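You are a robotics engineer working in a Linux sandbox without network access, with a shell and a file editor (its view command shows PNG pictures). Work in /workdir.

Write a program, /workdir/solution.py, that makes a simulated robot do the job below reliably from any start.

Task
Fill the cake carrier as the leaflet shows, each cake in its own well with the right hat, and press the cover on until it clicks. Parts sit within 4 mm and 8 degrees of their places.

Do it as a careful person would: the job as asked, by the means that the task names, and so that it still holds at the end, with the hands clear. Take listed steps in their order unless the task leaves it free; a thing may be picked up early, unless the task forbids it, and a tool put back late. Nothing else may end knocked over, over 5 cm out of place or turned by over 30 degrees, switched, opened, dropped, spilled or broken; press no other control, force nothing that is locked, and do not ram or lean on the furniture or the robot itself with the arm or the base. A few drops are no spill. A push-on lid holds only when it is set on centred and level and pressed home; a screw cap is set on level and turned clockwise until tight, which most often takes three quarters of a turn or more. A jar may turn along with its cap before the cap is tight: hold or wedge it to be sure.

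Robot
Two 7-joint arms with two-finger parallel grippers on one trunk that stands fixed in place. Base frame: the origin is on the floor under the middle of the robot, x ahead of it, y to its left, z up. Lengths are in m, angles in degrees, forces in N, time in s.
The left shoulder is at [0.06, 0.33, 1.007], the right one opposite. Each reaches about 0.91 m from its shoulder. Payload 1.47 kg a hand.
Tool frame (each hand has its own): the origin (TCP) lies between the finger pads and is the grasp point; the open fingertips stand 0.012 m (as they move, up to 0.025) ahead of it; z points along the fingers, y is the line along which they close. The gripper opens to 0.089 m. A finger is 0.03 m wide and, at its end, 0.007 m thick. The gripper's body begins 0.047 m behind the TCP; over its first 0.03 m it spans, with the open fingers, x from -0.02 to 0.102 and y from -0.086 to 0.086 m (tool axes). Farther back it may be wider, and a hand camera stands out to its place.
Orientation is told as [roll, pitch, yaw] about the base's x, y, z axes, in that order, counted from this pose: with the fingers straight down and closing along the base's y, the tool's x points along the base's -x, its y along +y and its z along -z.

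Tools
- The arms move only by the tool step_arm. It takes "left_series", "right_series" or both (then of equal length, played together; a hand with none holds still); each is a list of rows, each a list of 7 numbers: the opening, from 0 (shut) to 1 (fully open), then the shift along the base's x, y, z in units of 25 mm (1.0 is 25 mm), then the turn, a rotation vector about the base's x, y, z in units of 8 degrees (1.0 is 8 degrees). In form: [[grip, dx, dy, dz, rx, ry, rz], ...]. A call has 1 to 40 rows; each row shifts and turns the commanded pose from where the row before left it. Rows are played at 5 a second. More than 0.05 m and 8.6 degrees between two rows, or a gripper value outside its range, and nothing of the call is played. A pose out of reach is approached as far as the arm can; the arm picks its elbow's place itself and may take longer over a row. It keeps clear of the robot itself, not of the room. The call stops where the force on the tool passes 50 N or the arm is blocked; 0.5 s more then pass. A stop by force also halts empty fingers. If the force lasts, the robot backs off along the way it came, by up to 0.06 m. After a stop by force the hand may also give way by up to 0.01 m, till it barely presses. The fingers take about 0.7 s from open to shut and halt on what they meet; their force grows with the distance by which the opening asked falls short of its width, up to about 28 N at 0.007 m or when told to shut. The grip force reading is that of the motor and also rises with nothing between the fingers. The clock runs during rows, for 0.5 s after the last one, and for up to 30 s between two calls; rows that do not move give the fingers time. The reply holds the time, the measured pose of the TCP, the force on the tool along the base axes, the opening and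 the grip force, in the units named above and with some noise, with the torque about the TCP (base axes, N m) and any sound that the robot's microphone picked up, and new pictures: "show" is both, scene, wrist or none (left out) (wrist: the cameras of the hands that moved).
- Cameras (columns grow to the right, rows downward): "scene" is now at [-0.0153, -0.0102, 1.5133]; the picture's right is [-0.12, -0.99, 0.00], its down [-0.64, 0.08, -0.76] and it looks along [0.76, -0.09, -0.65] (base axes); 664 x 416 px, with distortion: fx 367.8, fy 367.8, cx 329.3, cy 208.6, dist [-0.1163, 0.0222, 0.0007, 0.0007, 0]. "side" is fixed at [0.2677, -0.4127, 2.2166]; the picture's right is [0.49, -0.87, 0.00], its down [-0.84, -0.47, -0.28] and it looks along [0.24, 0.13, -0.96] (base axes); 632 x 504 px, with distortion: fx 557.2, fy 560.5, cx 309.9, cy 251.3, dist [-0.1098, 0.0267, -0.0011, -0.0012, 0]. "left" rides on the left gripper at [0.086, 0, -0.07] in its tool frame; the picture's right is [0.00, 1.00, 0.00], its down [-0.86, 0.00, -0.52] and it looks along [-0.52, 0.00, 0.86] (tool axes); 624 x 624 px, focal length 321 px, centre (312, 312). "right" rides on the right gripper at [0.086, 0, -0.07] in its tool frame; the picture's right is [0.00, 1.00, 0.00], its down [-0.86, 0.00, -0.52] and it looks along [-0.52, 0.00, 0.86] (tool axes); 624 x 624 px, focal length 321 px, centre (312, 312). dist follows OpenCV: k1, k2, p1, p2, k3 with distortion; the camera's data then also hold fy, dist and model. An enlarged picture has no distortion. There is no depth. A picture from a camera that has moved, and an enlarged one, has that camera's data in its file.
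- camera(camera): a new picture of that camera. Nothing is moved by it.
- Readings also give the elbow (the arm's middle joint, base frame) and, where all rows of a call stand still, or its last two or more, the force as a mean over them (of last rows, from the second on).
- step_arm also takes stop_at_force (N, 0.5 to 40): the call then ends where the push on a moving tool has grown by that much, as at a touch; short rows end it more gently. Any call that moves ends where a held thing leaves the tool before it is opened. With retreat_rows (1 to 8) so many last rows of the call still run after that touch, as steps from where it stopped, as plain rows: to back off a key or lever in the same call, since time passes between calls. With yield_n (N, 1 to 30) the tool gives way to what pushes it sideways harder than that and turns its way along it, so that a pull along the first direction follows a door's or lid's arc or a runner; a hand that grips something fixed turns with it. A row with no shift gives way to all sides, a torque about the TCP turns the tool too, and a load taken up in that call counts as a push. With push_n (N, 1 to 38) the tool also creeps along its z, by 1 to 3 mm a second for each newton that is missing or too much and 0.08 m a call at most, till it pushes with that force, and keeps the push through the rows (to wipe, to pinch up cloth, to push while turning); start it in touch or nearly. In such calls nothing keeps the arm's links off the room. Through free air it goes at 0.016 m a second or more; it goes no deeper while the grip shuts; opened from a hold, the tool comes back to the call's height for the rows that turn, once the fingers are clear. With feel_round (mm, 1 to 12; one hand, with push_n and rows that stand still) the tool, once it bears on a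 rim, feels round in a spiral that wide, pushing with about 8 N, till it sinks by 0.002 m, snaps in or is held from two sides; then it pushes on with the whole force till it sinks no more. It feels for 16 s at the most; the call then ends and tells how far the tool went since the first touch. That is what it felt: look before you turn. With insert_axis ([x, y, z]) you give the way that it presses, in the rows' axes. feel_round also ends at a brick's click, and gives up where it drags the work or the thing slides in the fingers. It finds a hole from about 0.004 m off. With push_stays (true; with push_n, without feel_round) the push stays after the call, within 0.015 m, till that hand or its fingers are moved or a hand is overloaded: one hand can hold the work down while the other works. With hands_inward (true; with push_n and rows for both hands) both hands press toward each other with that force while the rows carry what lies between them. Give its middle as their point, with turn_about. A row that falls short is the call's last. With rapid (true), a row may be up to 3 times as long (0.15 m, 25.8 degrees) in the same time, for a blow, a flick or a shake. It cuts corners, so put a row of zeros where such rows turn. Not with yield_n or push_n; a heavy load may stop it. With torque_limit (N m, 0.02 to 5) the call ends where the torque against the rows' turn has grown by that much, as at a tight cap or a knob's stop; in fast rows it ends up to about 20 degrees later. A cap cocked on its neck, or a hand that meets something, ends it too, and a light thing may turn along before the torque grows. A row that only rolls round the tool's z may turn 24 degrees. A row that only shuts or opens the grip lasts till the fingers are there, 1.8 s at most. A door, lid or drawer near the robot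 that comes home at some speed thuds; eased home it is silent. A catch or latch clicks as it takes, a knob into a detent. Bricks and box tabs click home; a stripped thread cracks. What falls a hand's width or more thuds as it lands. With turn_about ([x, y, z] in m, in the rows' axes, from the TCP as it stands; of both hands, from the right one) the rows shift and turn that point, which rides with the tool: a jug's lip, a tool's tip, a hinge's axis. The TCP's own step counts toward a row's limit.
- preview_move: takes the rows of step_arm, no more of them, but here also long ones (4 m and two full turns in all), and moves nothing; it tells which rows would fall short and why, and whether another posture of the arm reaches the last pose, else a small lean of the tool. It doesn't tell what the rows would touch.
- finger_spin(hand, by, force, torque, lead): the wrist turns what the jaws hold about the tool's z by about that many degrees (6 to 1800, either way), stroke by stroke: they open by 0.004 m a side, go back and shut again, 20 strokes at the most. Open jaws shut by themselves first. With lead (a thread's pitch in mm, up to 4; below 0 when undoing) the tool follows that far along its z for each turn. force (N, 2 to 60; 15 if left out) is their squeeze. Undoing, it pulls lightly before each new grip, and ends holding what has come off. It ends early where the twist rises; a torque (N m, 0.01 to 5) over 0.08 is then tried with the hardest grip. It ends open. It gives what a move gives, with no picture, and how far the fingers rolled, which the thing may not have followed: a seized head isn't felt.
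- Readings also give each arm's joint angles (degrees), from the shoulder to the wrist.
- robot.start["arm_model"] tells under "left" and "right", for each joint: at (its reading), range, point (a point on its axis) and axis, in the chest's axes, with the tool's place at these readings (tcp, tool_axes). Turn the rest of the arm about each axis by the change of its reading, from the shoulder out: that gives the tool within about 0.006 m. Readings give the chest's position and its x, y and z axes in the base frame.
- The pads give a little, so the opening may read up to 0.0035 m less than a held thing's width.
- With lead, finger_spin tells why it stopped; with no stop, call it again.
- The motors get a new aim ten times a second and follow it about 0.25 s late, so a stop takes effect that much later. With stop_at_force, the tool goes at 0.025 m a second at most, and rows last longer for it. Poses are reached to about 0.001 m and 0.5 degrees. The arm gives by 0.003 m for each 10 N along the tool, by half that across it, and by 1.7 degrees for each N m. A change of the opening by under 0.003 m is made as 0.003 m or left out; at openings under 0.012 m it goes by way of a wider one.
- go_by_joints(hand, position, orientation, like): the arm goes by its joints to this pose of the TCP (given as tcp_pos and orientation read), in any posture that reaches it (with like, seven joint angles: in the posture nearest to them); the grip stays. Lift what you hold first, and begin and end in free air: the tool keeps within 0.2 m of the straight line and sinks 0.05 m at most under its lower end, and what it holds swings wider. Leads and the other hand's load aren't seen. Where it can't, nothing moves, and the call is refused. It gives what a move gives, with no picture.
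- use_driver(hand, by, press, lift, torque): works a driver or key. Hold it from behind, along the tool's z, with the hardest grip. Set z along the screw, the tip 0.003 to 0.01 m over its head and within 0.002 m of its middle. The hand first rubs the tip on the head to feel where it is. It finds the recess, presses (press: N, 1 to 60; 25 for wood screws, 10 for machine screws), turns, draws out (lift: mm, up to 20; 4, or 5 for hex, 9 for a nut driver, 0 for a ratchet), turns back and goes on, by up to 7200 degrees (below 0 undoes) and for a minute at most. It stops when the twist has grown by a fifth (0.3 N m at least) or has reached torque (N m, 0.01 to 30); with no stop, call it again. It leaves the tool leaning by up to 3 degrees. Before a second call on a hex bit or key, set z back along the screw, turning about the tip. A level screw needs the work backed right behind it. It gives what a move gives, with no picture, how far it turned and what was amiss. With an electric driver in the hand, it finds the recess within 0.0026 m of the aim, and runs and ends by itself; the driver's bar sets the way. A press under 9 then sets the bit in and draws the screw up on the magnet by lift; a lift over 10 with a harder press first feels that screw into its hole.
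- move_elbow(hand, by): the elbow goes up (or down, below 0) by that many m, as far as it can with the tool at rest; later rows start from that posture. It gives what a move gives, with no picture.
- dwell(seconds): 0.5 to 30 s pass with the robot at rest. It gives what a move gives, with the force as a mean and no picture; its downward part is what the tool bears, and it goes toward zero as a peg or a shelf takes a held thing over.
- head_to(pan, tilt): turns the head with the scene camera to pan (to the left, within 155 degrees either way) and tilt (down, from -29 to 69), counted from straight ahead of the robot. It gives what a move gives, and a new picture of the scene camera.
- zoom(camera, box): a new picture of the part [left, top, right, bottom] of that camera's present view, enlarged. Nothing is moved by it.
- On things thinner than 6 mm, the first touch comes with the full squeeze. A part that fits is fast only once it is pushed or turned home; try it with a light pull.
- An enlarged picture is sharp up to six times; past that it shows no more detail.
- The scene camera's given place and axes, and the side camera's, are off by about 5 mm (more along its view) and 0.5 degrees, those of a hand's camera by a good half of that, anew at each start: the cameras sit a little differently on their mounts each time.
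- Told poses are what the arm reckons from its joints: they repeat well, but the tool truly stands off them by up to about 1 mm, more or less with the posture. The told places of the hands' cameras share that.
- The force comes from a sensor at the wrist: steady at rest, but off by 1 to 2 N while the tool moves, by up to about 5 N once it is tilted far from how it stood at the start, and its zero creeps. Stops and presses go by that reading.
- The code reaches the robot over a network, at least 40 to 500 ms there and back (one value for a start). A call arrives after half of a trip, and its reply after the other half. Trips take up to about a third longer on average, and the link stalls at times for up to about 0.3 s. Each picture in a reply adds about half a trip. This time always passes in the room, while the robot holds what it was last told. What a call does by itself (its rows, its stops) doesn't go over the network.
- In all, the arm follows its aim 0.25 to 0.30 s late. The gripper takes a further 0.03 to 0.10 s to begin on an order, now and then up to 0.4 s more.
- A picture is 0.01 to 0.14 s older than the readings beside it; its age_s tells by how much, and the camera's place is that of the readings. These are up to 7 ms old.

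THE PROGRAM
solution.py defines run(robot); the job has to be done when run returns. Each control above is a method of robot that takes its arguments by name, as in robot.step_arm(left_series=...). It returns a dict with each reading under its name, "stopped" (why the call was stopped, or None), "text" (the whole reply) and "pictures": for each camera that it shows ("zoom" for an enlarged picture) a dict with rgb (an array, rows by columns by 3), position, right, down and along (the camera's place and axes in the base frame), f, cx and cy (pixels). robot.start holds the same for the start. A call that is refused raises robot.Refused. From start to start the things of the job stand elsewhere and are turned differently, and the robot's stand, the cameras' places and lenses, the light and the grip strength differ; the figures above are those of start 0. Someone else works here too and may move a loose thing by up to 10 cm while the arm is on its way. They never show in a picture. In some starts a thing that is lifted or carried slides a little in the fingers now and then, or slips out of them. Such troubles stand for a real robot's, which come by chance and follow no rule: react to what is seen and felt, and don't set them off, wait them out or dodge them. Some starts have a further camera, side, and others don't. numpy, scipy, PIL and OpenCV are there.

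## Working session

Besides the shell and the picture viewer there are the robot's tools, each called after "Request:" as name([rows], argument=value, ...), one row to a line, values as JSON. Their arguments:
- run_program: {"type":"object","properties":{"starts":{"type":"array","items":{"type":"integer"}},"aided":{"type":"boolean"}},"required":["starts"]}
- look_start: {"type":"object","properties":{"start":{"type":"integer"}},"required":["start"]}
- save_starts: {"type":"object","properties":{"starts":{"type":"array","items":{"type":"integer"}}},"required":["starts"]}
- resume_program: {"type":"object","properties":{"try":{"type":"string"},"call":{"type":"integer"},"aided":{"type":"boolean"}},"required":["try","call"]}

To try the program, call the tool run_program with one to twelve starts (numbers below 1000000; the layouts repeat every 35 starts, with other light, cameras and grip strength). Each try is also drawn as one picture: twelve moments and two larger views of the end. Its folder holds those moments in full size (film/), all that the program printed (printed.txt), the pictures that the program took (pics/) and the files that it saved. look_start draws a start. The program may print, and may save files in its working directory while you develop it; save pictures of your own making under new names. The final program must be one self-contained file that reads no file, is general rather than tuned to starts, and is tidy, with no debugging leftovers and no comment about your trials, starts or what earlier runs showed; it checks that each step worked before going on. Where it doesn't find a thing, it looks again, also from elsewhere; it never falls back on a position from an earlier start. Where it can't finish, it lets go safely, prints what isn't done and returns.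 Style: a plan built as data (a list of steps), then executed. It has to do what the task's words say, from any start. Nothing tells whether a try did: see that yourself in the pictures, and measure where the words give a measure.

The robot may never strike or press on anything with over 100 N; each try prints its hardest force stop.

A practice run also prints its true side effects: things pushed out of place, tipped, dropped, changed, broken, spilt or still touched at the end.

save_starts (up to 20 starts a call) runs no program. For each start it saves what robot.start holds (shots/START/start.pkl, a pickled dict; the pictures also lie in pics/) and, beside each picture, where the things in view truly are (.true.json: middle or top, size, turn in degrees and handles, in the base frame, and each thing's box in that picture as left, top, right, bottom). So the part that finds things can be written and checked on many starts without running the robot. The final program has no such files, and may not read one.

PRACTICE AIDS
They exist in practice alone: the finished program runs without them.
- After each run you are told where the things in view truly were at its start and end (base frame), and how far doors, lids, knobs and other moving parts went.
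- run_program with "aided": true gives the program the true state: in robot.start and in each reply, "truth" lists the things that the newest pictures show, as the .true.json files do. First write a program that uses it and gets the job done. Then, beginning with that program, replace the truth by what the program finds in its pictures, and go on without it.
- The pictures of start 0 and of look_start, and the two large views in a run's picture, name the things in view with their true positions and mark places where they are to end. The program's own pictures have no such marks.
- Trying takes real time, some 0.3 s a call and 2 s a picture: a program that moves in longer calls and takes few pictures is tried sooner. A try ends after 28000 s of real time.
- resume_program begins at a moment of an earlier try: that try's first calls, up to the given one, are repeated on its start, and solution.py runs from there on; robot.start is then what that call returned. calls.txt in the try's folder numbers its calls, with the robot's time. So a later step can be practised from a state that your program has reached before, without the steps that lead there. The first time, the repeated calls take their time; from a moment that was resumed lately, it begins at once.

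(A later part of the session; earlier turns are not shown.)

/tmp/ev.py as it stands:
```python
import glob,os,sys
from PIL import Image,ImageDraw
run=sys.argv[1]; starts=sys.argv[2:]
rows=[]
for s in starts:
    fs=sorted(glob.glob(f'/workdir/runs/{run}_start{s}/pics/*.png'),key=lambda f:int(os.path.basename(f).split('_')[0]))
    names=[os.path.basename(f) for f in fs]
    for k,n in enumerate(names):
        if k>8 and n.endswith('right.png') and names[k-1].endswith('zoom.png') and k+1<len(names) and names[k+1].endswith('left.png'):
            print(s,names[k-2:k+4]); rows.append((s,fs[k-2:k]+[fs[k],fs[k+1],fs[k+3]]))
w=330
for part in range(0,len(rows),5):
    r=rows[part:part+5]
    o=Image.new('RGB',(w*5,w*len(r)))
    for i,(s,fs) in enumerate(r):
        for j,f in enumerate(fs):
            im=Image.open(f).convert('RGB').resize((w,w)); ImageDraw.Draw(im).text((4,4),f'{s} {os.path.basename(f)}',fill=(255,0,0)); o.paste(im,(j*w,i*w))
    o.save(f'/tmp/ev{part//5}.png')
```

View /tmp/ev0.png

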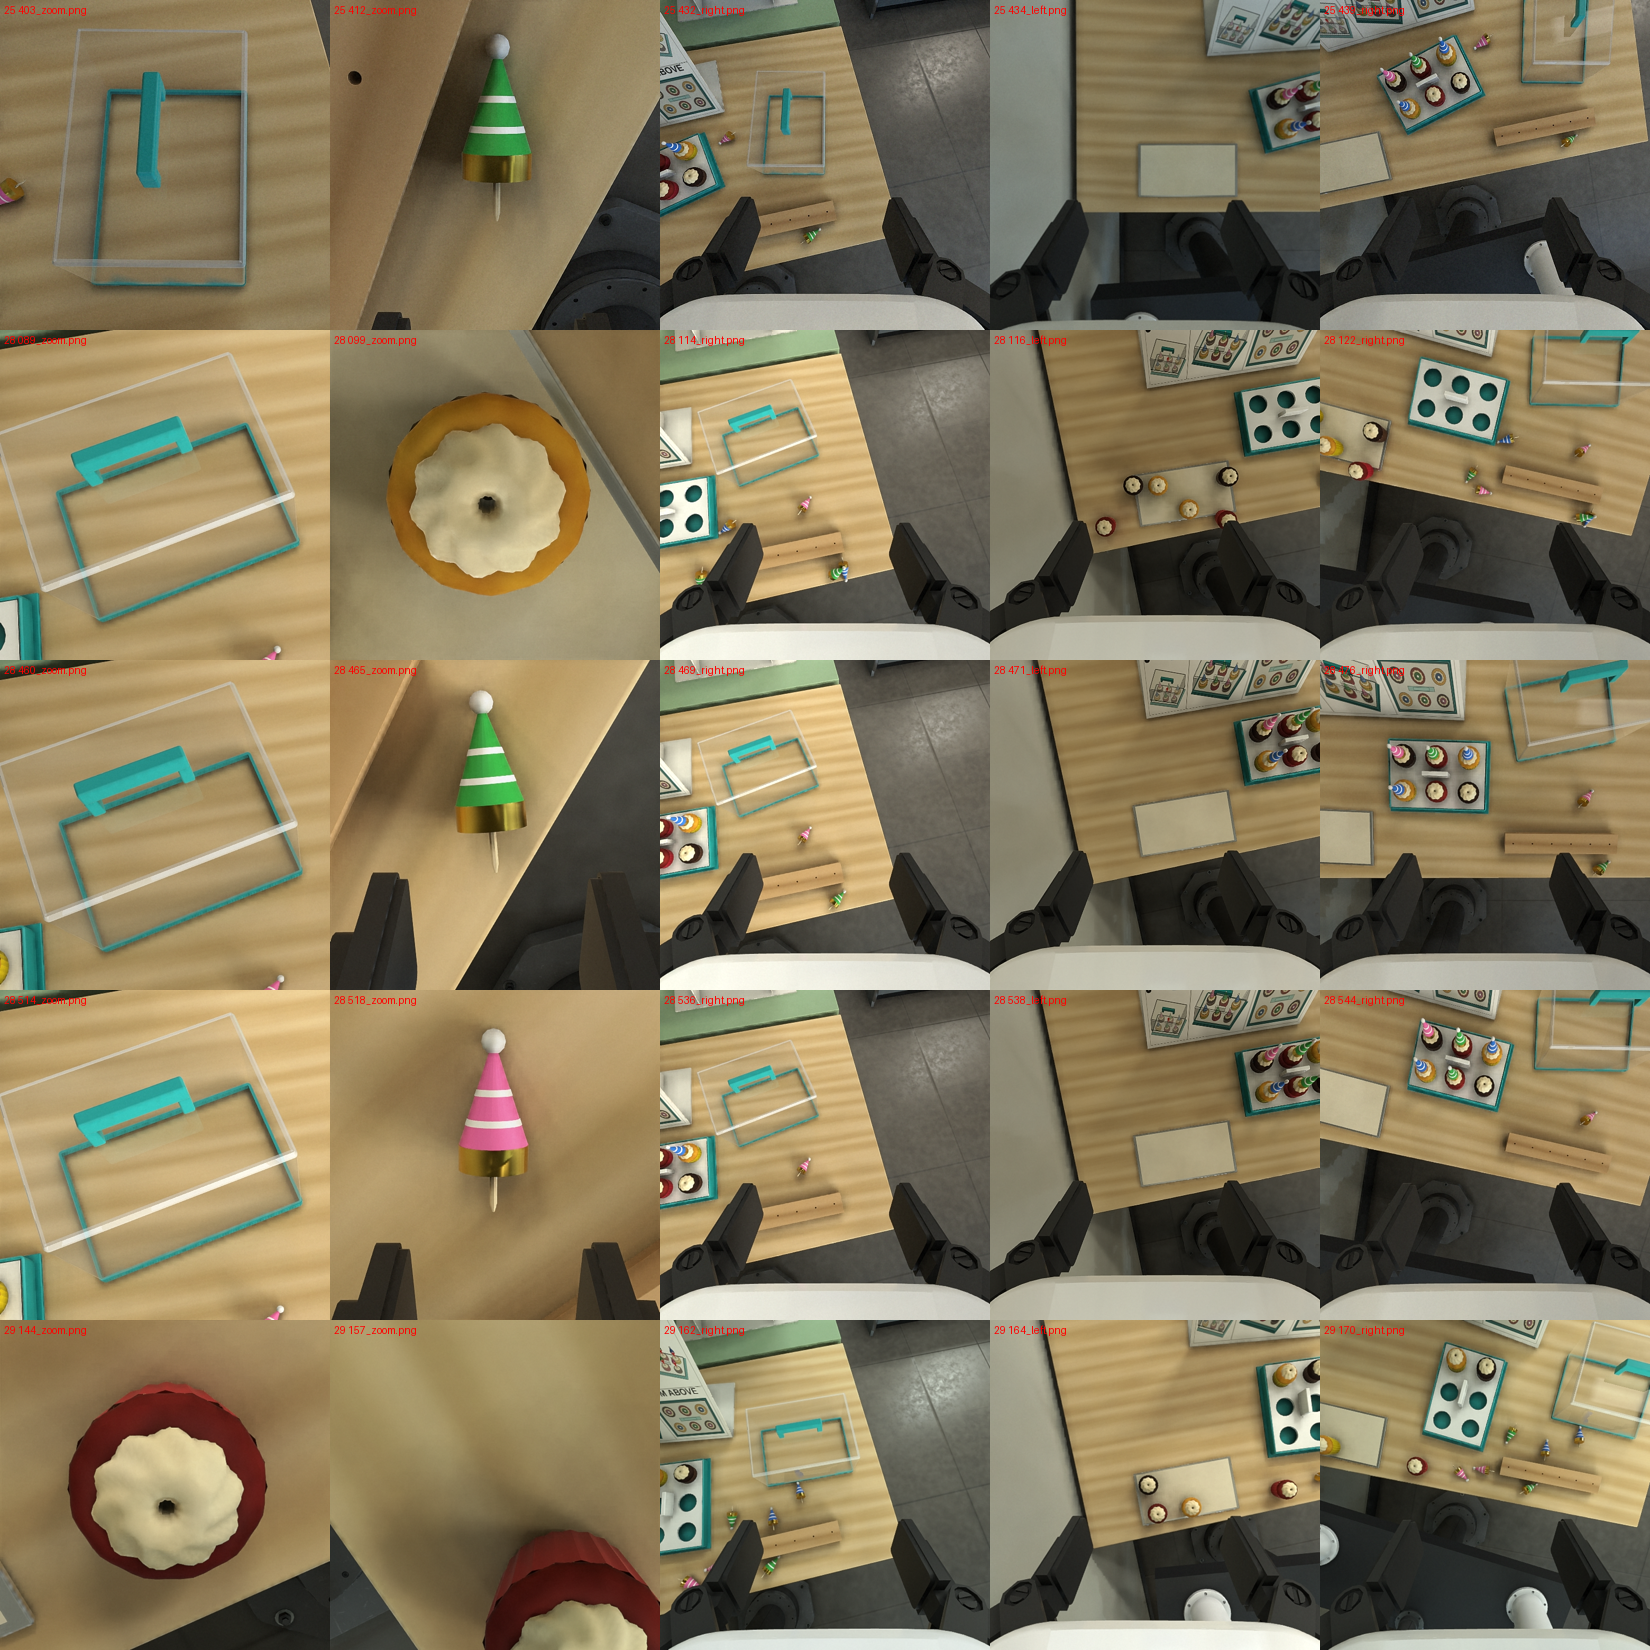

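View /tmp/ev1.png

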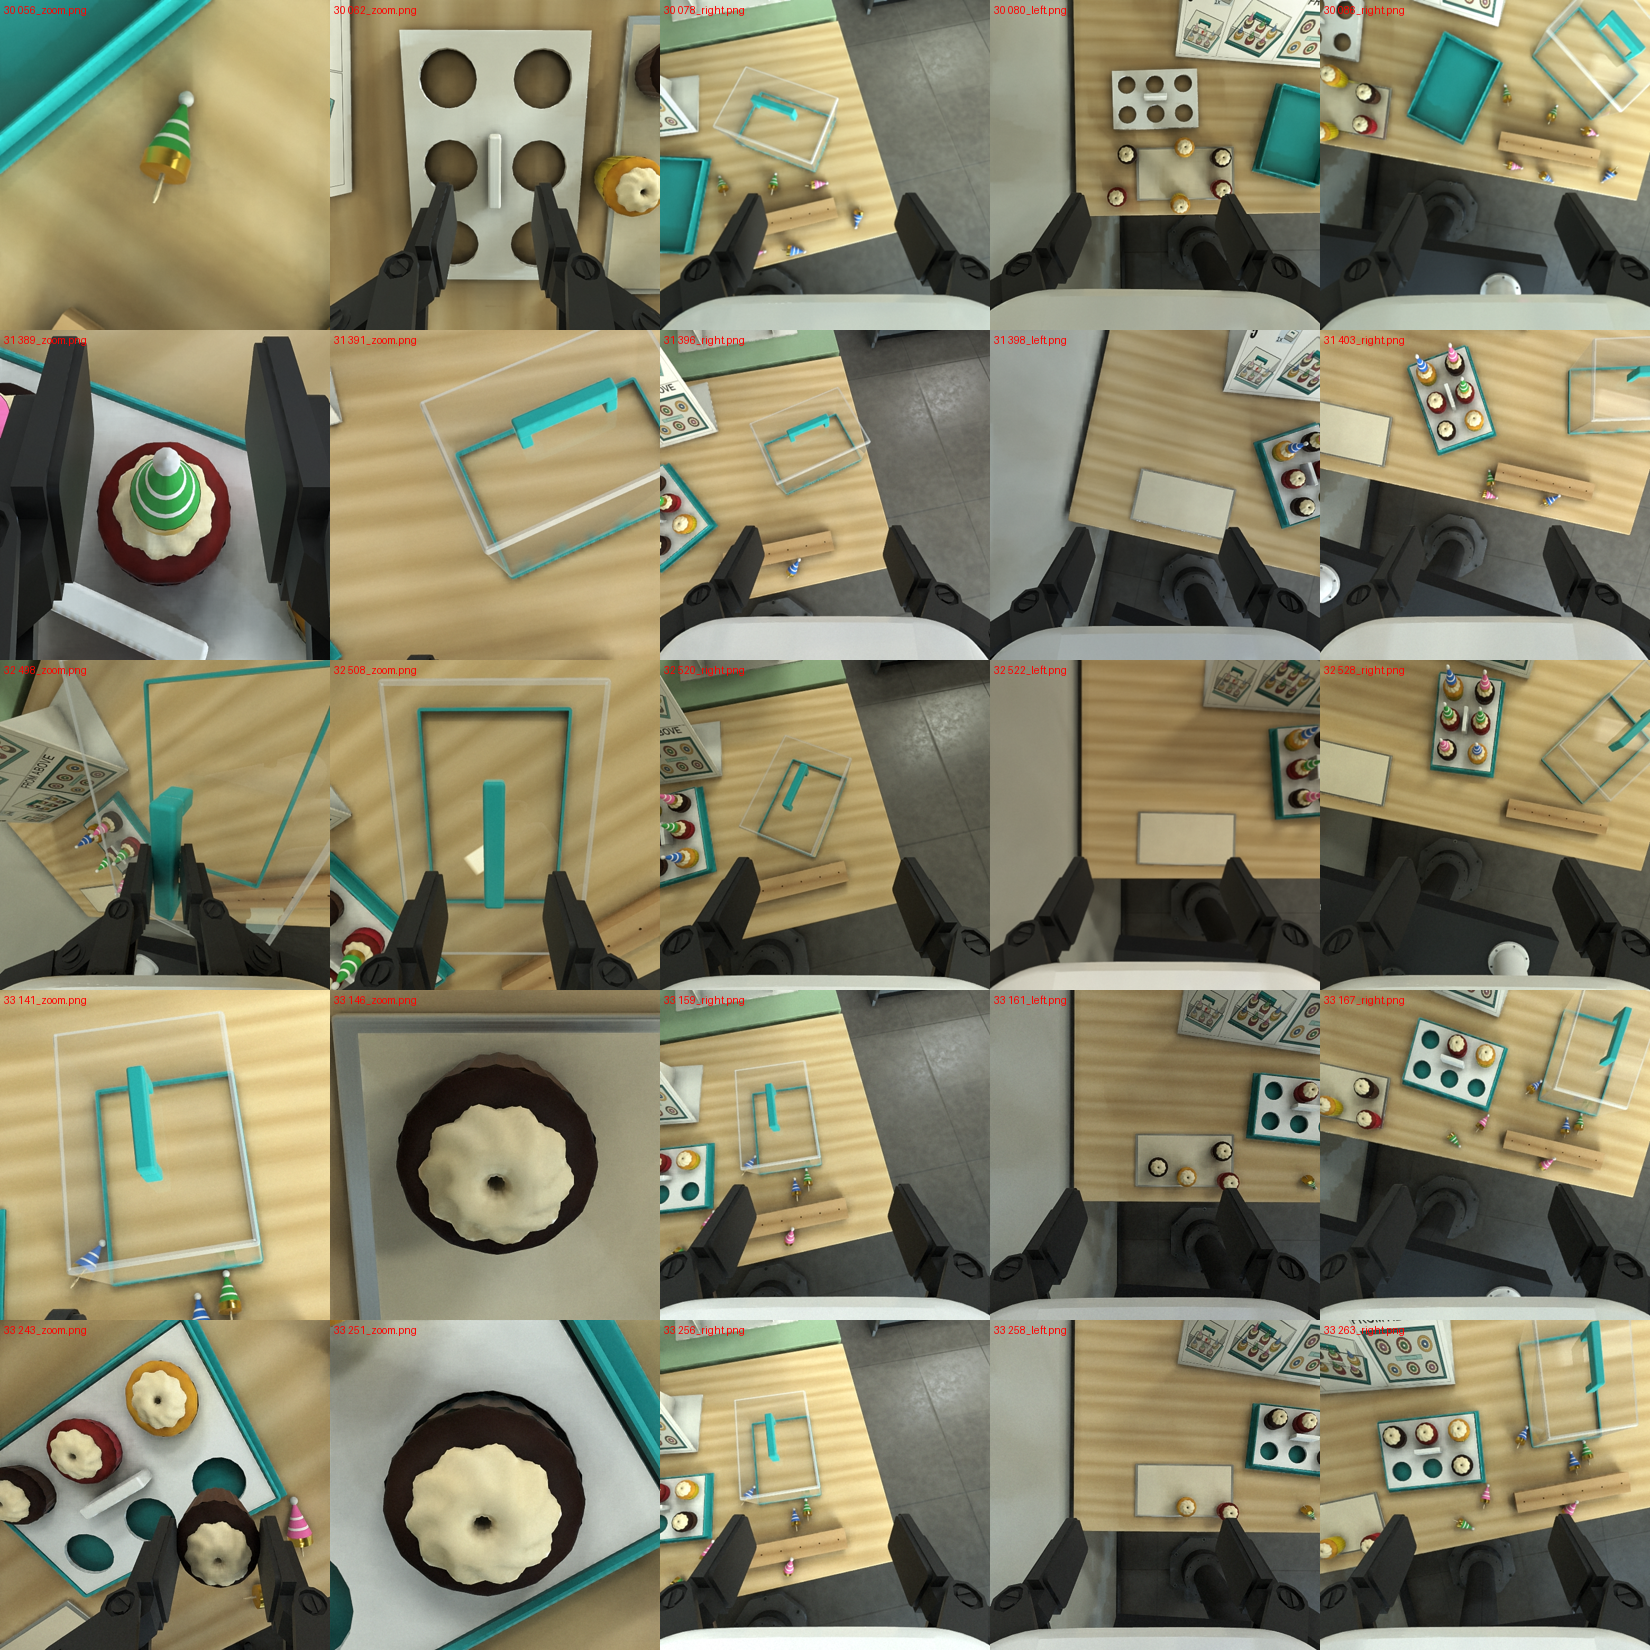

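Request:
run_program(starts=[700,702,704,705,706,708,709,711,713,714,716,719])

```text
start 700: the program ran to its end; ended at 1088 s after 605 calls; force stops 1, the hardest at 50 N; side effects: none; picture: runs/043_start700/film.png
truly, at the start (base frame, m): teal carrier base middle [0.674, -0.088, 0.751], turned 93.0 degrees; white six well insert middle [0.775, 0.228, 0.761], turned -89.0 degrees; lemon bite cake middle [0.628, 0.232, 0.767], turned -88.0 degrees; blue hat pick middle [0.724, -0.506, 0.75], turned -86.0 degrees; red velvet bite cake middle [0.511, 0.326, 0.767], turned 150.0 degrees; green hat pick middle [0.701, -0.44, 0.75], turned -139.0 degrees; chocolate bite cake middle [0.609, 0.321, 0.767], turned 6.0 degrees; pink hat pick middle [0.544, -0.156, 0.75], turned 0.0 degrees; chocolate bite cake middle [0.611, 0.139, 0.767], turned -40.0 degrees; pink hat pick middle [0.543, -0.594, 0.751], turned 126.0 degrees; red velvet bite cake middle [0.502, 0.13, 0.765], turned -94.0 degrees; green hat pick middle [0.804, -0.297, 0.751], turned -169.0 degrees; lemon bite cake middle [0.531, 0.241, 0.767], turned 4.0 degrees; blue hat pick middle [0.694, -0.239, 0.751], turned -4.0 degrees; clear carrier cover middle [0.86, -0.425, 0.811], turned -162.0 degrees; pick block middle [0.596, -0.377, 0.752], turned -87.0 degrees
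truly, at the end (base frame, m): teal carrier base middle [0.675, -0.088, 0.751], turned 93.0 degrees; white six well insert middle [0.676, -0.088, 0.765], turned -87.0 degrees; lemon bite cake middle [0.72, -0.163, 0.767], turned -101.0 degrees; blue hat pick middle [0.632, -0.014, 0.806], turned -70.0 degrees; red velvet bite cake middle [0.637, -0.09, 0.767], turned 145.0 degrees; green hat pick middle [0.638, -0.09, 0.806], turned -69.0 degrees; chocolate bite cake middle [0.713, -0.011, 0.767], turned -54.0 degrees; pink hat pick middle [0.64, -0.167, 0.806], turned -87.0 degrees; chocolate bite cake middle [0.64, -0.166, 0.767], turned -107.0 degrees; pink hat pick middle [0.713, -0.011, 0.806], turned -52.0 degrees; red velvet bite cake middle [0.717, -0.087, 0.767], turned -137.0 degrees; green hat pick middle [0.717, -0.086, 0.806], turned -84.0 degrees; lemon bite cake middle [0.632, -0.014, 0.767], turned 42.0 degrees; blue hat pick middle [0.719, -0.163, 0.806], turned -54.0 degrees; clear carrier cover middle [0.675, -0.088, 0.815], turned -87.0 degrees; pick block middle [0.596, -0.377, 0.752], turned -87.0 degrees
the base is not where it was
the base is not where it was
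The carrier is filled and its cover has clicked home.

start 702: the program ran to its end; ended at 1040 s after 559 calls; force stops 0; side effects: none; picture: runs/043_start702/film.png
truly, at the start (base frame, m): teal carrier base middle [0.582, -0.187, 0.751], turned -9.0 degrees; white six well insert middle [0.69, 0.099, 0.761], turned -93.0 degrees; lemon bite cake middle [0.537, 0.111, 0.767], turned -95.0 degrees; blue hat pick middle [0.455, -0.67, 0.75], turned 116.0 degrees; red velvet bite cake middle [0.524, 0.329, 0.763], turned -114.0 degrees; green hat pick middle [0.387, -0.433, 0.751], turned 108.0 degrees; chocolate bite cake middle [0.74, 0.267, 0.763], turned -161.0 degrees; pink hat pick middle [0.41, -0.331, 0.751], turned -171.0 degrees; chocolate bite cake middle [0.546, -0.013, 0.767], turned 3.0 degrees; pink hat pick middle [0.497, -0.357, 0.751], turned 175.0 degrees; red velvet bite cake middle [0.421, 0.045, 0.767], turned 15.0 degrees; green hat pick middle [0.77, -0.351, 0.75], turned -128.0 degrees; lemon bite cake middle [0.455, 0.117, 0.767], turned -95.0 degrees; blue hat pick middle [0.501, -0.562, 0.75], turned 81.0 degrees; clear carrier cover middle [0.675, -0.528, 0.811], turned -42.0 degrees; small baking sheet middle [0.496, 0.114, 0.742], turned -95.0 degrees
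truly, at the end (base frame, m): teal carrier base middle [0.585, -0.185, 0.751], turned -9.0 degrees; white six well insert middle [0.586, -0.185, 0.765], turned 171.0 degrees; lemon bite cake middle [0.668, -0.157, 0.767], turned -144.0 degrees; blue hat pick middle [0.669, -0.156, 0.806], turned -178.0 degrees; red velvet bite cake middle [0.593, -0.145, 0.767], turned 141.0 degrees; green hat pick middle [0.58, -0.222, 0.806], turned 159.0 degrees; chocolate bite cake middle [0.518, -0.134, 0.767], turned -139.0 degrees; pink hat pick middle [0.518, -0.133, 0.806], turned -132.0 degrees; chocolate bite cake middle [0.656, -0.235, 0.767], turned 11.0 degrees; pink hat pick middle [0.656, -0.235, 0.806], turned -155.0 degrees; red velvet bite cake middle [0.58, -0.223, 0.767], turned 51.0 degrees; green hat pick middle [0.593, -0.146, 0.806], turned -59.0 degrees; lemon bite cake middle [0.505, -0.213, 0.767], turned -101.0 degrees; blue hat pick middle [0.506, -0.213, 0.806], turned 95.0 degrees; clear carrier cover middle [0.585, -0.185, 0.815], turned -9.0 degrees; pick block middle [0.439, -0.464, 0.752], turned -95.0 degrees
the cover is not where it was
The carrier is filled and its cover has clicked home.

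start 704: the program ran to its end; ended at 698 s after 412 calls; force stops 0; side effects: none; picture: runs/043_start704/film.png
truly, at the start (base frame, m): teal carrier base middle [0.659, -0.071, 0.751], turned 177.0 degrees; white six well insert middle [0.774, 0.298, 0.761], turned -84.0 degrees; lemon bite cake middle [0.628, 0.291, 0.767], turned -17.0 degrees; blue hat pick middle [0.486, -0.261, 0.75], turned 105.0 degrees; red velvet bite cake middle [0.483, 0.375, 0.766], turned -114.0 degrees; green hat pick middle [0.497, -0.16, 0.75], turned -2.0 degrees; chocolate bite cake middle [0.618, 0.392, 0.767], turned 1.0 degrees; pink hat pick middle [0.765, 0.072, 0.75], turned -90.0 degrees; chocolate bite cake middle [0.607, 0.205, 0.767], turned -90.0 degrees; pink hat pick middle [0.472, -0.107, 0.75], turned -11.0 degrees; red velvet bite cake middle [0.513, 0.162, 0.767], turned -154.0 degrees; green hat pick middle [0.49, -0.028, 0.751], turned 1.0 degrees; lemon bite cake middle [0.526, 0.294, 0.767], turned -90.0 degrees; blue hat pick middle [0.486, -0.362, 0.75], turned 134.0 degrees; clear carrier cover middle [0.784, -0.353, 0.811], turned 160.0 degrees; pick block middle [0.557, -0.324, 0.752], turned -89.0 degrees
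truly, at the end (base frame, m): teal carrier base middle [0.662, -0.07, 0.751], turned 177.0 degrees; white six well insert middle [0.662, -0.07, 0.765], turned 177.0 degrees; lemon bite cake middle [0.741, -0.035, 0.767], turned -67.0 degrees; blue hat pick middle [0.741, -0.036, 0.806], turned -169.0 degrees; red velvet bite cake middle [0.665, -0.032, 0.767], turned 142.0 degrees; green hat pick middle [0.66, -0.11, 0.806], turned -75.0 degrees; chocolate bite cake middle [0.589, -0.028, 0.767], turned -52.0 degrees; pink hat pick middle [0.589, -0.028, 0.806], turned -144.0 degrees; chocolate bite cake middle [0.737, -0.115, 0.767], turned -114.0 degrees; pink hat pick middle [0.737, -0.114, 0.806], turned 13.0 degrees; red velvet bite cake middle [0.66, -0.109, 0.767], turned -117.0 degrees; green hat pick middle [0.665, -0.032, 0.806], turned -149.0 degrees; lemon bite cake middle [0.585, -0.107, 0.767], turned -116.0 degrees; blue hat pick middle [0.585, -0.107, 0.806], turned -150.0 degrees; clear carrier cover middle [0.662, -0.07, 0.815], turned 177.0 degrees; pick block middle [0.557, -0.324, 0.752], turned -89.0 degrees
The carrier is filled and its cover has clicked home.

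start 705: the program ran to its end; ended at 849 s after 476 calls; force stops 0; side effects: none; picture: runs/043_start705/film.png
truly, at the start (base frame, m): teal carrier base middle [0.726, -0.09, 0.751], turned -91.0 degrees; white six well insert middle [0.815, 0.236, 0.761], turned 87.0 degrees; lemon bite cake middle [0.679, 0.207, 0.767], turned -94.0 degrees; blue hat pick middle [0.538, -0.141, 0.751], turned 15.0 degrees; red velvet bite cake middle [0.596, 0.362, 0.765], turned -124.0 degrees; green hat pick middle [0.508, -0.414, 0.751], turned -142.0 degrees; chocolate bite cake middle [0.686, 0.295, 0.767], turned -94.0 degrees; pink hat pick middle [0.608, -0.015, 0.751], turned -37.0 degrees; chocolate bite cake middle [0.656, 0.12, 0.767], turned -8.0 degrees; pink hat pick middle [0.496, -0.525, 0.751], turned 57.0 degrees; red velvet bite cake middle [0.59, 0.126, 0.767], turned -94.0 degrees; green hat pick middle [0.642, -0.601, 0.751], turned -171.0 degrees; lemon bite cake middle [0.556, 0.223, 0.766], turned -138.0 degrees; blue hat pick middle [0.602, -0.153, 0.75], turned -137.0 degrees; clear carrier cover middle [0.838, -0.448, 0.811], turned 57.0 degrees; pick block middle [0.564, -0.387, 0.752], turned -94.0 degrees
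truly, at the end (base frame, m): teal carrier base middle [0.729, -0.09, 0.751], turned -91.0 degrees; white six well insert middle [0.729, -0.09, 0.765], turned 89.0 degrees; lemon bite cake middle [0.69, -0.013, 0.767], turned -58.0 degrees; blue hat pick middle [0.767, -0.167, 0.806], turned -52.0 degrees; red velvet bite cake middle [0.69, -0.089, 0.767], turned -154.0 degrees; green hat pick middle [0.69, -0.089, 0.806], turned -50.0 degrees; chocolate bite cake middle [0.771, -0.014, 0.767], turned -152.0 degrees; pink hat pick middle [0.687, -0.165, 0.806], turned -89.0 degrees; chocolate bite cake middle [0.687, -0.165, 0.767], turned -85.0 degrees; pink hat pick middle [0.77, -0.015, 0.806], turned 96.0 degrees; red velvet bite cake middle [0.769, -0.091, 0.767], turned -113.0 degrees; green hat pick middle [0.769, -0.09, 0.806], turned -1.0 degrees; lemon bite cake middle [0.767, -0.167, 0.767], turned -122.0 degrees; blue hat pick middle [0.69, -0.012, 0.806], turned -92.0 degrees; clear carrier cover middle [0.729, -0.09, 0.815], turned 89.0 degrees; small baking sheet middle [0.638, 0.21, 0.742], turned -94.0 degrees
The carrier is filled and its cover has clicked home.

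start 706: the program ran to its end; ended at 1029 s after 577 calls; force stops 0; side effects: none; picture: runs/043_start706/film.png
truly, at the start (base frame, m): teal carrier base middle [0.625, -0.177, 0.751], turned -95.0 degrees; white six well insert middle [0.737, 0.141, 0.761], turned -93.0 degrees; lemon bite cake middle [0.604, 0.128, 0.767], turned -95.0 degrees; blue hat pick middle [0.509, -0.378, 0.78], turned -171.0 degrees; red velvet bite cake middle [0.504, 0.212, 0.767], turned -120.0 degrees; green hat pick middle [0.445, -0.615, 0.757], turned 158.0 degrees; chocolate bite cake middle [0.611, 0.215, 0.767], turned -95.0 degrees; pink hat pick middle [0.639, -0.701, 0.75], turned 155.0 degrees; chocolate bite cake middle [0.596, 0.04, 0.767], turned -95.0 degrees; pink hat pick middle [0.717, -0.277, 0.758], turned 107.0 degrees; red velvet bite cake middle [0.487, -0.035, 0.763], turned 102.0 degrees; green hat pick middle [0.418, -0.421, 0.751], turned -44.0 degrees; lemon bite cake middle [0.522, 0.135, 0.767], turned -95.0 degrees; blue hat pick middle [0.786, -0.38, 0.751], turned 60.0 degrees; clear carrier cover middle [0.647, -0.471, 0.811], turned -97.0 degrees; small baking sheet middle [0.563, 0.131, 0.742], turned -95.0 degrees
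truly, at the end (base frame, m): teal carrier base middle [0.627, -0.177, 0.751], turned -95.0 degrees; white six well insert middle [0.627, -0.178, 0.765], turned -95.0 degrees; lemon bite cake middle [0.661, -0.258, 0.767], turned 155.0 degrees; blue hat pick middle [0.661, -0.258, 0.806], turned -122.0 degrees; red velvet bite cake middle [0.589, -0.175, 0.767], turned -105.0 degrees; green hat pick middle [0.668, -0.181, 0.806], turned 50.0 degrees; chocolate bite cake middle [0.675, -0.107, 0.767], turned -128.0 degrees; pink hat pick middle [0.675, -0.108, 0.806], turned -46.0 degrees; chocolate bite cake middle [0.582, -0.251, 0.767], turned -166.0 degrees; pink hat pick middle [0.582, -0.251, 0.806], turned -89.0 degrees; red velvet bite cake middle [0.668, -0.182, 0.767], turned 62.0 degrees; green hat pick middle [0.589, -0.175, 0.806], turned 0.0 degrees; lemon bite cake middle [0.594, -0.1, 0.767], turned -125.0 degrees; blue hat pick middle [0.594, -0.101, 0.806], turned -122.0 degrees; clear carrier cover middle [0.627, -0.177, 0.815], turned 85.0 degrees; pick block middle [0.492, -0.451, 0.752], turned -103.0 degrees
The carrier is filled and its cover has clicked home.

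start 708: the program ran to its end; ended at 1694 s after 836 calls; force stops 0; side effects: none; picture: runs/043_start708/film.png
truly, at the start (base frame, m): teal carrier base middle [0.599, -0.162, 0.751], turned 157.0 degrees; white six well insert middle [0.735, 0.137, 0.761], turned -87.0 degrees; lemon bite cake middle [0.579, 0.175, 0.767], turned -92.0 degrees; blue hat pick middle [0.634, -0.391, 0.751], turned 94.0 degrees; red velvet bite cake middle [0.526, 0.363, 0.763], turned -70.0 degrees; green hat pick middle [0.58, -0.546, 0.751], turned -55.0 degrees; chocolate bite cake middle [0.63, 0.323, 0.765], turned -6.0 degrees; pink hat pick middle [0.452, -0.377, 0.75], turned -136.0 degrees; chocolate bite cake middle [0.576, 0.087, 0.767], turned -92.0 degrees; pink hat pick middle [0.581, -0.352, 0.751], turned 112.0 degrees; red velvet bite cake middle [0.494, 0.09, 0.767], turned -92.0 degrees; green hat pick middle [0.413, -0.398, 0.75], turned 117.0 degrees; lemon bite cake middle [0.483, 0.191, 0.767], turned -12.0 degrees; blue hat pick middle [0.545, -0.288, 0.75], turned 28.0 degrees; clear carrier cover middle [0.852, -0.465, 0.811], turned 7.0 degrees; small baking sheet middle [0.538, 0.176, 0.742], turned -92.0 degrees
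truly, at the end (base frame, m): teal carrier base middle [0.6, -0.16, 0.751], turned 157.0 degrees; white six well insert middle [0.599, -0.16, 0.765], turned -23.0 degrees; lemon bite cake middle [0.686, -0.152, 0.767], turned -141.0 degrees; blue hat pick middle [0.514, -0.168, 0.806], turned -64.0 degrees; red velvet bite cake middle [0.615, -0.123, 0.767], turned 161.0 degrees; green hat pick middle [0.615, -0.123, 0.806], turned -25.0 degrees; chocolate bite cake middle [0.545, -0.093, 0.767], turned -6.0 degrees; pink hat pick middle [0.545, -0.092, 0.806], turned 156.0 degrees; chocolate bite cake middle [0.654, -0.225, 0.767], turned -97.0 degrees; pink hat pick middle [0.654, -0.226, 0.806], turned -74.0 degrees; red velvet bite cake middle [0.583, -0.196, 0.767], turned -100.0 degrees; green hat pick middle [0.583, -0.196, 0.806], turned -140.0 degrees; lemon bite cake middle [0.515, -0.167, 0.767], turned -50.0 degrees; blue hat pick middle [0.686, -0.152, 0.806], turned -97.0 degrees; clear carrier cover middle [0.6, -0.16, 0.815], turned -23.0 degrees; pick block middle [0.486, -0.446, 0.752], turned -93.0 degrees
there is no way to take the pink hat
there is no way to take the pink hat
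there is no way to take the pink hat
there is no way to take the pink hat
The carrier is filled and its cover has clicked home.

start 709: the program ran to its end; ended at 809 s after 466 calls; force stops 0; side effects: none; picture: runs/043_start709/film.png
truly, at the start (base frame, m): teal carrier base middle [0.703, -0.053, 0.751], turned 168.0 degrees; white six well insert middle [0.797, 0.245, 0.761], turned -86.0 degrees; lemon bite cake middle [0.609, 0.257, 0.767], turned -87.0 degrees; blue hat pick middle [0.859, -0.49, 0.751], turned -96.0 degrees; red velvet bite cake middle [0.534, 0.399, 0.766], turned 142.0 degrees; green hat pick middle [0.525, -0.445, 0.751], turned -135.0 degrees; chocolate bite cake middle [0.613, 0.4, 0.766], turned 127.0 degrees; pink hat pick middle [0.538, -0.359, 0.759], turned -97.0 degrees; chocolate bite cake middle [0.615, 0.169, 0.767], turned -87.0 degrees; pink hat pick middle [0.496, -0.27, 0.75], turned 99.0 degrees; red velvet bite cake middle [0.506, 0.127, 0.767], turned -53.0 degrees; green hat pick middle [0.732, -0.526, 0.751], turned -168.0 degrees; lemon bite cake middle [0.527, 0.252, 0.767], turned -87.0 degrees; blue hat pick middle [0.661, -0.436, 0.75], turned -177.0 degrees; clear carrier cover middle [0.791, -0.335, 0.811], turned -176.0 degrees; small baking sheet middle [0.568, 0.255, 0.742], turned -87.0 degrees
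truly, at the end (base frame, m): teal carrier base middle [0.707, -0.051, 0.751], turned 168.0 degrees; white six well insert middle [0.707, -0.052, 0.765], turned 168.0 degrees; lemon bite cake middle [0.791, -0.029, 0.767], turned -138.0 degrees; blue hat pick middle [0.792, -0.029, 0.806], turned -136.0 degrees; red velvet bite cake middle [0.717, -0.014, 0.767], turned 37.0 degrees; green hat pick middle [0.717, -0.014, 0.806], turned -65.0 degrees; chocolate bite cake middle [0.643, 0.004, 0.767], turned 120.0 degrees; pink hat pick middle [0.774, -0.107, 0.806], turned -77.0 degrees; chocolate bite cake middle [0.774, -0.107, 0.767], turned -92.0 degrees; pink hat pick middle [0.642, 0.004, 0.806], turned 20.0 degrees; red velvet bite cake middle [0.7, -0.089, 0.767], turned -24.0 degrees; green hat pick middle [0.7, -0.089, 0.806], turned 5.0 degrees; lemon bite cake middle [0.625, -0.076, 0.767], turned -123.0 degrees; blue hat pick middle [0.626, -0.076, 0.806], turned -19.0 degrees; clear carrier cover middle [0.707, -0.051, 0.815], turned 168.0 degrees; pick block middle [0.584, -0.355, 0.752], turned -88.0 degrees
The carrier is filled and its cover has clicked home.

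start 711: the program ran to its end; ended at 1136 s after 629 calls; force stops 0; side effects: pc cake5 broken; picture: runs/043_start711/film.png
truly, at the start (base frame, m): teal carrier base middle [0.715, -0.021, 0.751], turned -15.0 degrees; white six well insert middle [0.83, 0.293, 0.761], turned -89.0 degrees; lemon bite cake middle [0.622, 0.287, 0.767], turned -86.0 degrees; blue hat pick middle [0.527, -0.131, 0.751], turned -176.0 degrees; red velvet bite cake middle [0.527, 0.429, 0.765], turned -164.0 degrees; green hat pick middle [0.513, -0.344, 0.75], turned 154.0 degrees; chocolate bite cake middle [0.634, 0.377, 0.767], turned -19.0 degrees; pink hat pick middle [0.697, -0.185, 0.751], turned -83.0 degrees; chocolate bite cake middle [0.628, 0.2, 0.767], turned -86.0 degrees; pink hat pick middle [0.62, -0.586, 0.75], turned 179.0 degrees; red velvet bite cake middle [0.547, 0.193, 0.767], turned -86.0 degrees; green hat pick middle [0.552, 0.002, 0.75], turned -122.0 degrees; lemon bite cake middle [0.54, 0.281, 0.767], turned -86.0 degrees; blue hat pick middle [0.539, -0.359, 0.76], turned -105.0 degrees; clear carrier cover middle [0.769, -0.419, 0.811], turned -102.0 degrees; pick block middle [0.58, -0.323, 0.752], turned -90.0 degrees
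truly, at the end (base frame, m): teal carrier base middle [0.715, -0.02, 0.751], turned -15.0 degrees; white six well insert middle [0.715, -0.02, 0.765], turned 165.0 degrees; lemon bite cake middle [0.8, 0.0, 0.767], turned -78.0 degrees; blue hat pick middle [0.527, -0.131, 0.751], turned -176.0 degrees; red velvet bite cake middle [0.726, 0.017, 0.767], turned 97.0 degrees; green hat pick middle [0.513, -0.344, 0.75], turned 154.0 degrees; chocolate bite cake middle [0.634, 0.377, 0.767], turned -19.0 degrees; pink hat pick middle [0.697, -0.185, 0.751], turned -83.0 degrees; chocolate bite cake middle [0.778, -0.077, 0.767], turned -98.0 degrees; pink hat pick middle [0.62, -0.586, 0.75], turned 179.0 degrees; red velvet bite cake middle [0.705, -0.057, 0.774], turned -56.0 degrees; green hat pick middle [0.552, 0.002, 0.75], turned -122.0 degrees; lemon bite cake middle [0.63, -0.041, 0.767], turned -108.0 degrees; blue hat pick middle [0.539, -0.359, 0.76], turned -105.0 degrees; clear carrier cover middle [0.769, -0.419, 0.811], turned -102.0 degrees; pick block middle [0.58, -0.323, 0.752], turned -90.0 degrees
the red velvet cake does not sit right
the lemon cake slipped out of the fingers
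the lemon cake slipped out of the fingers
the lemon cake does not go into its place
the lemon cake slipped out of the fingers
the lemon cake is not where it was
the grip on the lemon cake missed
the lemon cake slipped out of the fingers
Not in place: lemon cake, chocolate cake, blue hat, pink hat, green hat, green hat, pink hat, blue hat, cover

start 713: the program ran to its end; ended at 1416 s after 685 calls; force stops 0; side effects: none; picture: runs/043_start713/film.png
truly, at the start (base frame, m): teal carrier base middle [0.61, -0.168, 0.751], turned -99.0 degrees; white six well insert middle [0.699, 0.092, 0.761], turned -93.0 degrees; lemon bite cake middle [0.57, 0.116, 0.767], turned -75.0 degrees; blue hat pick middle [0.402, -0.426, 0.76], turned -100.0 degrees; red velvet bite cake middle [0.458, 0.264, 0.767], turned 154.0 degrees; green hat pick middle [0.407, -0.203, 0.75], turned 11.0 degrees; chocolate bite cake middle [0.559, 0.219, 0.767], turned -95.0 degrees; pink hat pick middle [0.66, -0.637, 0.751], turned -100.0 degrees; chocolate bite cake middle [0.543, 0.044, 0.767], turned -95.0 degrees; pink hat pick middle [0.502, -0.387, 0.751], turned -7.0 degrees; red velvet bite cake middle [0.424, 0.002, 0.766], turned 105.0 degrees; green hat pick middle [0.536, -0.655, 0.751], turned 15.0 degrees; lemon bite cake middle [0.47, 0.139, 0.767], turned -95.0 degrees; blue hat pick middle [0.408, -0.355, 0.759], turned -107.0 degrees; clear carrier cover middle [0.612, -0.477, 0.811], turned -96.0 degrees; small baking sheet middle [0.511, 0.135, 0.742], turned -95.0 degrees
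truly, at the end (base frame, m): teal carrier base middle [0.612, -0.168, 0.751], turned -100.0 degrees; white six well insert middle [0.611, -0.168, 0.765], turned -100.0 degrees; lemon bite cake middle [0.638, -0.25, 0.767], turned -104.0 degrees; blue hat pick middle [0.585, -0.087, 0.806], turned -53.0 degrees; red velvet bite cake middle [0.573, -0.161, 0.767], turned 157.0 degrees; green hat pick middle [0.651, -0.175, 0.806], turned -94.0 degrees; chocolate bite cake middle [0.664, -0.101, 0.767], turned -143.0 degrees; pink hat pick middle [0.665, -0.101, 0.806], turned -53.0 degrees; chocolate bite cake middle [0.56, -0.237, 0.767], turned -178.0 degrees; pink hat pick middle [0.56, -0.236, 0.806], turned -26.0 degrees; red velvet bite cake middle [0.651, -0.175, 0.767], turned 41.0 degrees; green hat pick middle [0.573, -0.161, 0.806], turned -46.0 degrees; lemon bite cake middle [0.584, -0.086, 0.767], turned -148.0 degrees; blue hat pick middle [0.639, -0.25, 0.806], turned -110.0 degrees; clear carrier cover middle [0.612, -0.168, 0.815], turned 80.0 degrees; pick block middle [0.441, -0.456, 0.752], turned -95.0 degrees
the grip on the lemon cake missed
the pink hat does not go into its place
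the pink hat does not go into its place
The carrier is filled and its cover has clicked home.

start 714: the program ran to its end; ended at 913 s after 455 calls; force stops 0; side effects: none; picture: runs/043_start714/film.png
truly, at the start (base frame, m): teal carrier base middle [0.7, -0.044, 0.751], turned -86.0 degrees; white six well insert middle [0.794, 0.303, 0.761], turned -88.0 degrees; lemon bite cake middle [0.655, 0.261, 0.767], turned -89.0 degrees; blue hat pick middle [0.742, -0.463, 0.75], turned -171.0 degrees; red velvet bite cake middle [0.542, 0.364, 0.767], turned 121.0 degrees; green hat pick middle [0.752, -0.566, 0.75], turned 49.0 degrees; chocolate bite cake middle [0.653, 0.349, 0.767], turned -89.0 degrees; pink hat pick middle [0.556, -0.303, 0.75], turned -129.0 degrees; chocolate bite cake middle [0.666, 0.176, 0.767], turned 112.0 degrees; pink hat pick middle [0.643, -0.556, 0.75], turned -170.0 degrees; red velvet bite cake middle [0.583, 0.138, 0.767], turned 13.0 degrees; green hat pick middle [0.585, -0.107, 0.75], turned -30.0 degrees; lemon bite cake middle [0.573, 0.26, 0.767], turned -89.0 degrees; blue hat pick middle [0.584, -0.178, 0.751], turned -33.0 degrees; clear carrier cover middle [0.89, -0.378, 0.811], turned -37.0 degrees; small baking sheet middle [0.614, 0.26, 0.742], turned -89.0 degrees
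truly, at the end (base frame, m): teal carrier base middle [0.702, -0.043, 0.751], turned -86.0 degrees; white six well insert middle [0.702, -0.043, 0.765], turned -86.0 degrees; lemon bite cake middle [0.658, 0.031, 0.767], turned -58.0 degrees; blue hat pick middle [0.748, -0.116, 0.806], turned 4.0 degrees; red velvet bite cake middle [0.663, -0.045, 0.767], turned 122.0 degrees; green hat pick middle [0.744, -0.04, 0.806], turned 8.0 degrees; chocolate bite cake middle [0.738, 0.036, 0.767], turned -148.0 degrees; pink hat pick middle [0.669, -0.121, 0.806], turned -171.0 degrees; chocolate bite cake middle [0.669, -0.121, 0.767], turned 93.0 degrees; pink hat pick middle [0.738, 0.036, 0.806], turned -79.0 degrees; red velvet bite cake middle [0.744, -0.04, 0.767], turned -31.0 degrees; green hat pick middle [0.663, -0.044, 0.806], turned -41.0 degrees; lemon bite cake middle [0.748, -0.116, 0.767], turned -114.0 degrees; blue hat pick middle [0.659, 0.032, 0.806], turned -42.0 degrees; clear carrier cover middle [0.702, -0.043, 0.815], turned 94.0 degrees; pick block middle [0.631, -0.338, 0.752], turned -86.0 degrees
The carrier is filled and its cover has clicked home.

start 716: the program ran to its end; ended at 896 s after 457 calls; force stops 0; side effects: none; picture: runs/043_start716/film.png
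truly, at the start (base frame, m): teal carrier base middle [0.629, -0.12, 0.751], turned 2.0 degrees; white six well insert middle [0.726, 0.159, 0.761], turned -92.0 degrees; lemon bite cake middle [0.578, 0.191, 0.767], turned -101.0 degrees; blue hat pick middle [0.389, -0.367, 0.75], turned -57.0 degrees; red velvet bite cake middle [0.504, 0.409, 0.763], turned -146.0 degrees; green hat pick middle [0.595, -0.334, 0.75], turned -33.0 degrees; chocolate bite cake middle [0.73, 0.387, 0.763], turned -33.0 degrees; pink hat pick middle [0.379, -0.513, 0.751], turned -160.0 degrees; chocolate bite cake middle [0.545, 0.092, 0.767], turned -99.0 degrees; pink hat pick middle [0.586, -0.24, 0.75], turned -61.0 degrees; red velvet bite cake middle [0.455, 0.125, 0.767], turned 88.0 degrees; green hat pick middle [0.431, -0.054, 0.75], turned 150.0 degrees; lemon bite cake middle [0.477, 0.191, 0.767], turned -99.0 degrees; blue hat pick middle [0.466, -0.182, 0.75], turned 155.0 degrees; clear carrier cover middle [0.735, -0.456, 0.811], turned 98.0 degrees; small baking sheet middle [0.518, 0.185, 0.742], turned -99.0 degrees
truly, at the end (base frame, m): teal carrier base middle [0.63, -0.119, 0.751], turned 2.0 degrees; white six well insert middle [0.63, -0.119, 0.765], turned -178.0 degrees; lemon bite cake middle [0.706, -0.078, 0.767], turned -126.0 degrees; blue hat pick middle [0.705, -0.078, 0.806], turned -21.0 degrees; red velvet bite cake middle [0.629, -0.079, 0.767], turned 106.0 degrees; green hat pick middle [0.633, -0.158, 0.806], turned -5.0 degrees; chocolate bite cake middle [0.554, -0.083, 0.767], turned -76.0 degrees; pink hat pick middle [0.709, -0.157, 0.806], turned -58.0 degrees; chocolate bite cake middle [0.709, -0.158, 0.767], turned -161.0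 degrees; pink hat pick middle [0.555, -0.084, 0.806], turned -74.0 degrees; red velvet bite cake middle [0.633, -0.158, 0.767], turned 119.0 degrees; green hat pick middle [0.629, -0.08, 0.806], turned -125.0 degrees; lemon bite cake middle [0.556, -0.163, 0.767], turned -104.0 degrees; blue hat pick middle [0.556, -0.163, 0.806], turned 7.0 degrees; clear carrier cover middle [0.63, -0.119, 0.815], turned -178.0 degrees; pick block middle [0.456, -0.395, 0.752], turned -96.0 degrees
The carrier is filled and its cover has clicked home.

start 719: the program ran to its end; ended at 778 s after 452 calls; force stops 0; side effects: none; picture: runs/043_start719/film.png
truly, at the start (base frame, m): teal carrier base middle [0.688, -0.081, 0.751], turned -87.0 degrees; white six well insert middle [0.789, 0.203, 0.761], turned -89.0 degrees; lemon bite cake middle [0.614, 0.246, 0.767], turned -83.0 degrees; blue hat pick middle [0.497, -0.396, 0.75], turned 84.0 degrees; red velvet bite cake middle [0.523, 0.323, 0.767], turned -83.0 degrees; green hat pick middle [0.869, -0.161, 0.751], turned -77.0 degrees; chocolate bite cake middle [0.604, 0.333, 0.767], turned -83.0 degrees; pink hat pick middle [0.521, -0.305, 0.758], turned 115.0 degrees; chocolate bite cake middle [0.615, 0.165, 0.767], turned 43.0 degrees; pink hat pick middle [0.571, -0.594, 0.75], turned -103.0 degrees; red velvet bite cake middle [0.507, 0.011, 0.763], turned 10.0 degrees; green hat pick middle [0.521, -0.025, 0.751], turned -40.0 degrees; lemon bite cake middle [0.533, 0.236, 0.767], turned -83.0 degrees; blue hat pick middle [0.511, -0.089, 0.75], turned 38.0 degrees; clear carrier cover middle [0.712, -0.423, 0.811], turned -81.0 degrees; pick block middle [0.568, -0.398, 0.752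], turned -90.0 degrees
truly, at the end (base frame, m): teal carrier base middle [0.689, -0.079, 0.751], turned -87.0 degrees; white six well insert middle [0.688, -0.078, 0.765], turned -87.0 degrees; lemon bite cake middle [0.733, -0.152, 0.767], turned -112.0 degrees; blue hat pick middle [0.645, -0.004, 0.806], turned -51.0 degrees; red velvet bite cake middle [0.648, -0.079, 0.767], turned -72.0 degrees; green hat pick middle [0.649, -0.079, 0.806], turned -51.0 degrees; chocolate bite cake middle [0.725, 0.0, 0.767], turned -136.0 degrees; pink hat pick middle [0.725, 0.001, 0.806], turned 133.0 degrees; chocolate bite cake middle [0.653, -0.156, 0.767], turned -43.0 degrees; pink hat pick middle [0.653, -0.156, 0.806], turned -87.0 degrees; red velvet bite cake middle [0.729, -0.075, 0.767], turned -67.0 degrees; green hat pick middle [0.73, -0.075, 0.806], turned -120.0 degrees; lemon bite cake middle [0.645, -0.004, 0.767], turned -44.0 degrees; blue hat pick middle [0.734, -0.151, 0.806], turned -97.0 degrees; clear carrier cover middle [0.689, -0.079, 0.815], turned 93.0 degrees; pick block middle [0.568, -0.398, 0.752], turned -90.0 degrees
The carrier is filled and its cover has clicked home.
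```

```bash
cd /workdir; python /tmp/ev.py 043 711; ls runs/043_start711/pics/*.png | xargs -n1 basename | sed 's/.png//' | tr '\n' ' '
```

```text
711 ['188_zoom.png', '196_zoom.png', '200_right.png', '202_left.png', '205_left.png', '208_right.png']
711 ['274_zoom.png', '278_zoom.png', '297_right.png', '299_left.png', '302_left.png', '305_right.png']
711 ['336_zoom.png', '342_zoom.png', '361_right.png', '363_left.png', '365_left.png', '368_right.png']
711 ['413_zoom.png', '415_zoom.png', '423_right.png', '425_left.png', '427_left.png', '430_right.png']
711 ['474_zoom.png', '477_zoom.png', '496_right.png', '498_left.png', '500_left.png', '503_right.png']
711 ['542_zoom.png', '547_zoom.png', '551_right.png', '553_left.png', '555_left.png', '558_right.png']
711 ['603_zoom.png', '606_zoom.png', '618_right.png', '620_left.png', '622_left.png', '626_right.png']
000_left 000_right 000_scene 000_side 003_right 006_left 009_left 012_right 017_zoom 020_zoom 025_zoom 030_zoom 035_zoom 039_zoom 043_zoom 047_zoom 051_zoom 055_zoom 058_zoom 066_zoom 076_zoom 087_zoom 098_zoom 100_zoom 108_zoom 110_zoom 118_zoom 128_zoom 130_zoom 138_zoom 143_zoom 147_zoom 156_zoom 158_zoom 166_zoom 168_zoom 177_zoom 186_zoom 188_zoom 196_zoom 200_right 202_left 205_left 208_right 211_zoom 216_zoom 220_zoom 225_zoom 228_zoom 231_zoom 235_zoom 238_zoom 241_zoom 246_zoom 252_zoom 262_zoom 264_zoom 272_zoom 274_zoom 278_zoom 297_right 299_left 302_left 305_right 308_zoom 311_zoom 316_zoom 319_zoom 322_zoom 325_zoom 329_zoom 333_zoom 336_zoom 342_zoom 361_right 363_left 365_left 368_right 371_zoom 374_zoom 377_zoom 382_zoom 385_zoom 388_zoom 391_zoom 394_zoom 399_zoom 404_zoom 413_zoom 415_zoom 423_right 425_left 427_left 430_right 433_zoom 437_zoom 441_zoom 444_zoom 448_zoom 451_zoom 455_zoom 459_zoom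 462_zoom 465_zoom 468_zoom 474_zoom 477_zoom 496_right 498_left 500_left 503_right 506_zoom 510_zoom 514_zoom 518_zoom 521_zoom 525_zoom 528_zoom 531_zoom 534_zoom 539_zoom 542_zoom 547_zoom 551_right 553_left 555_left 558_right 561_zoom 564_zoom 569_zoom 572_zoom 576_zoom 579_zoom 583_zoom 586_zoom 589_zoom 592_zoom 597_zoom 603_zoom 606_zoom 618_right 620_left 622_left 626_right 629_zoom 632_zoom 636_zoom 639_zoom 643_zoom 647_zoom 650_zoom 653_zoom 657_zoom 660_zoom 663_zoom 669_zoom 
```

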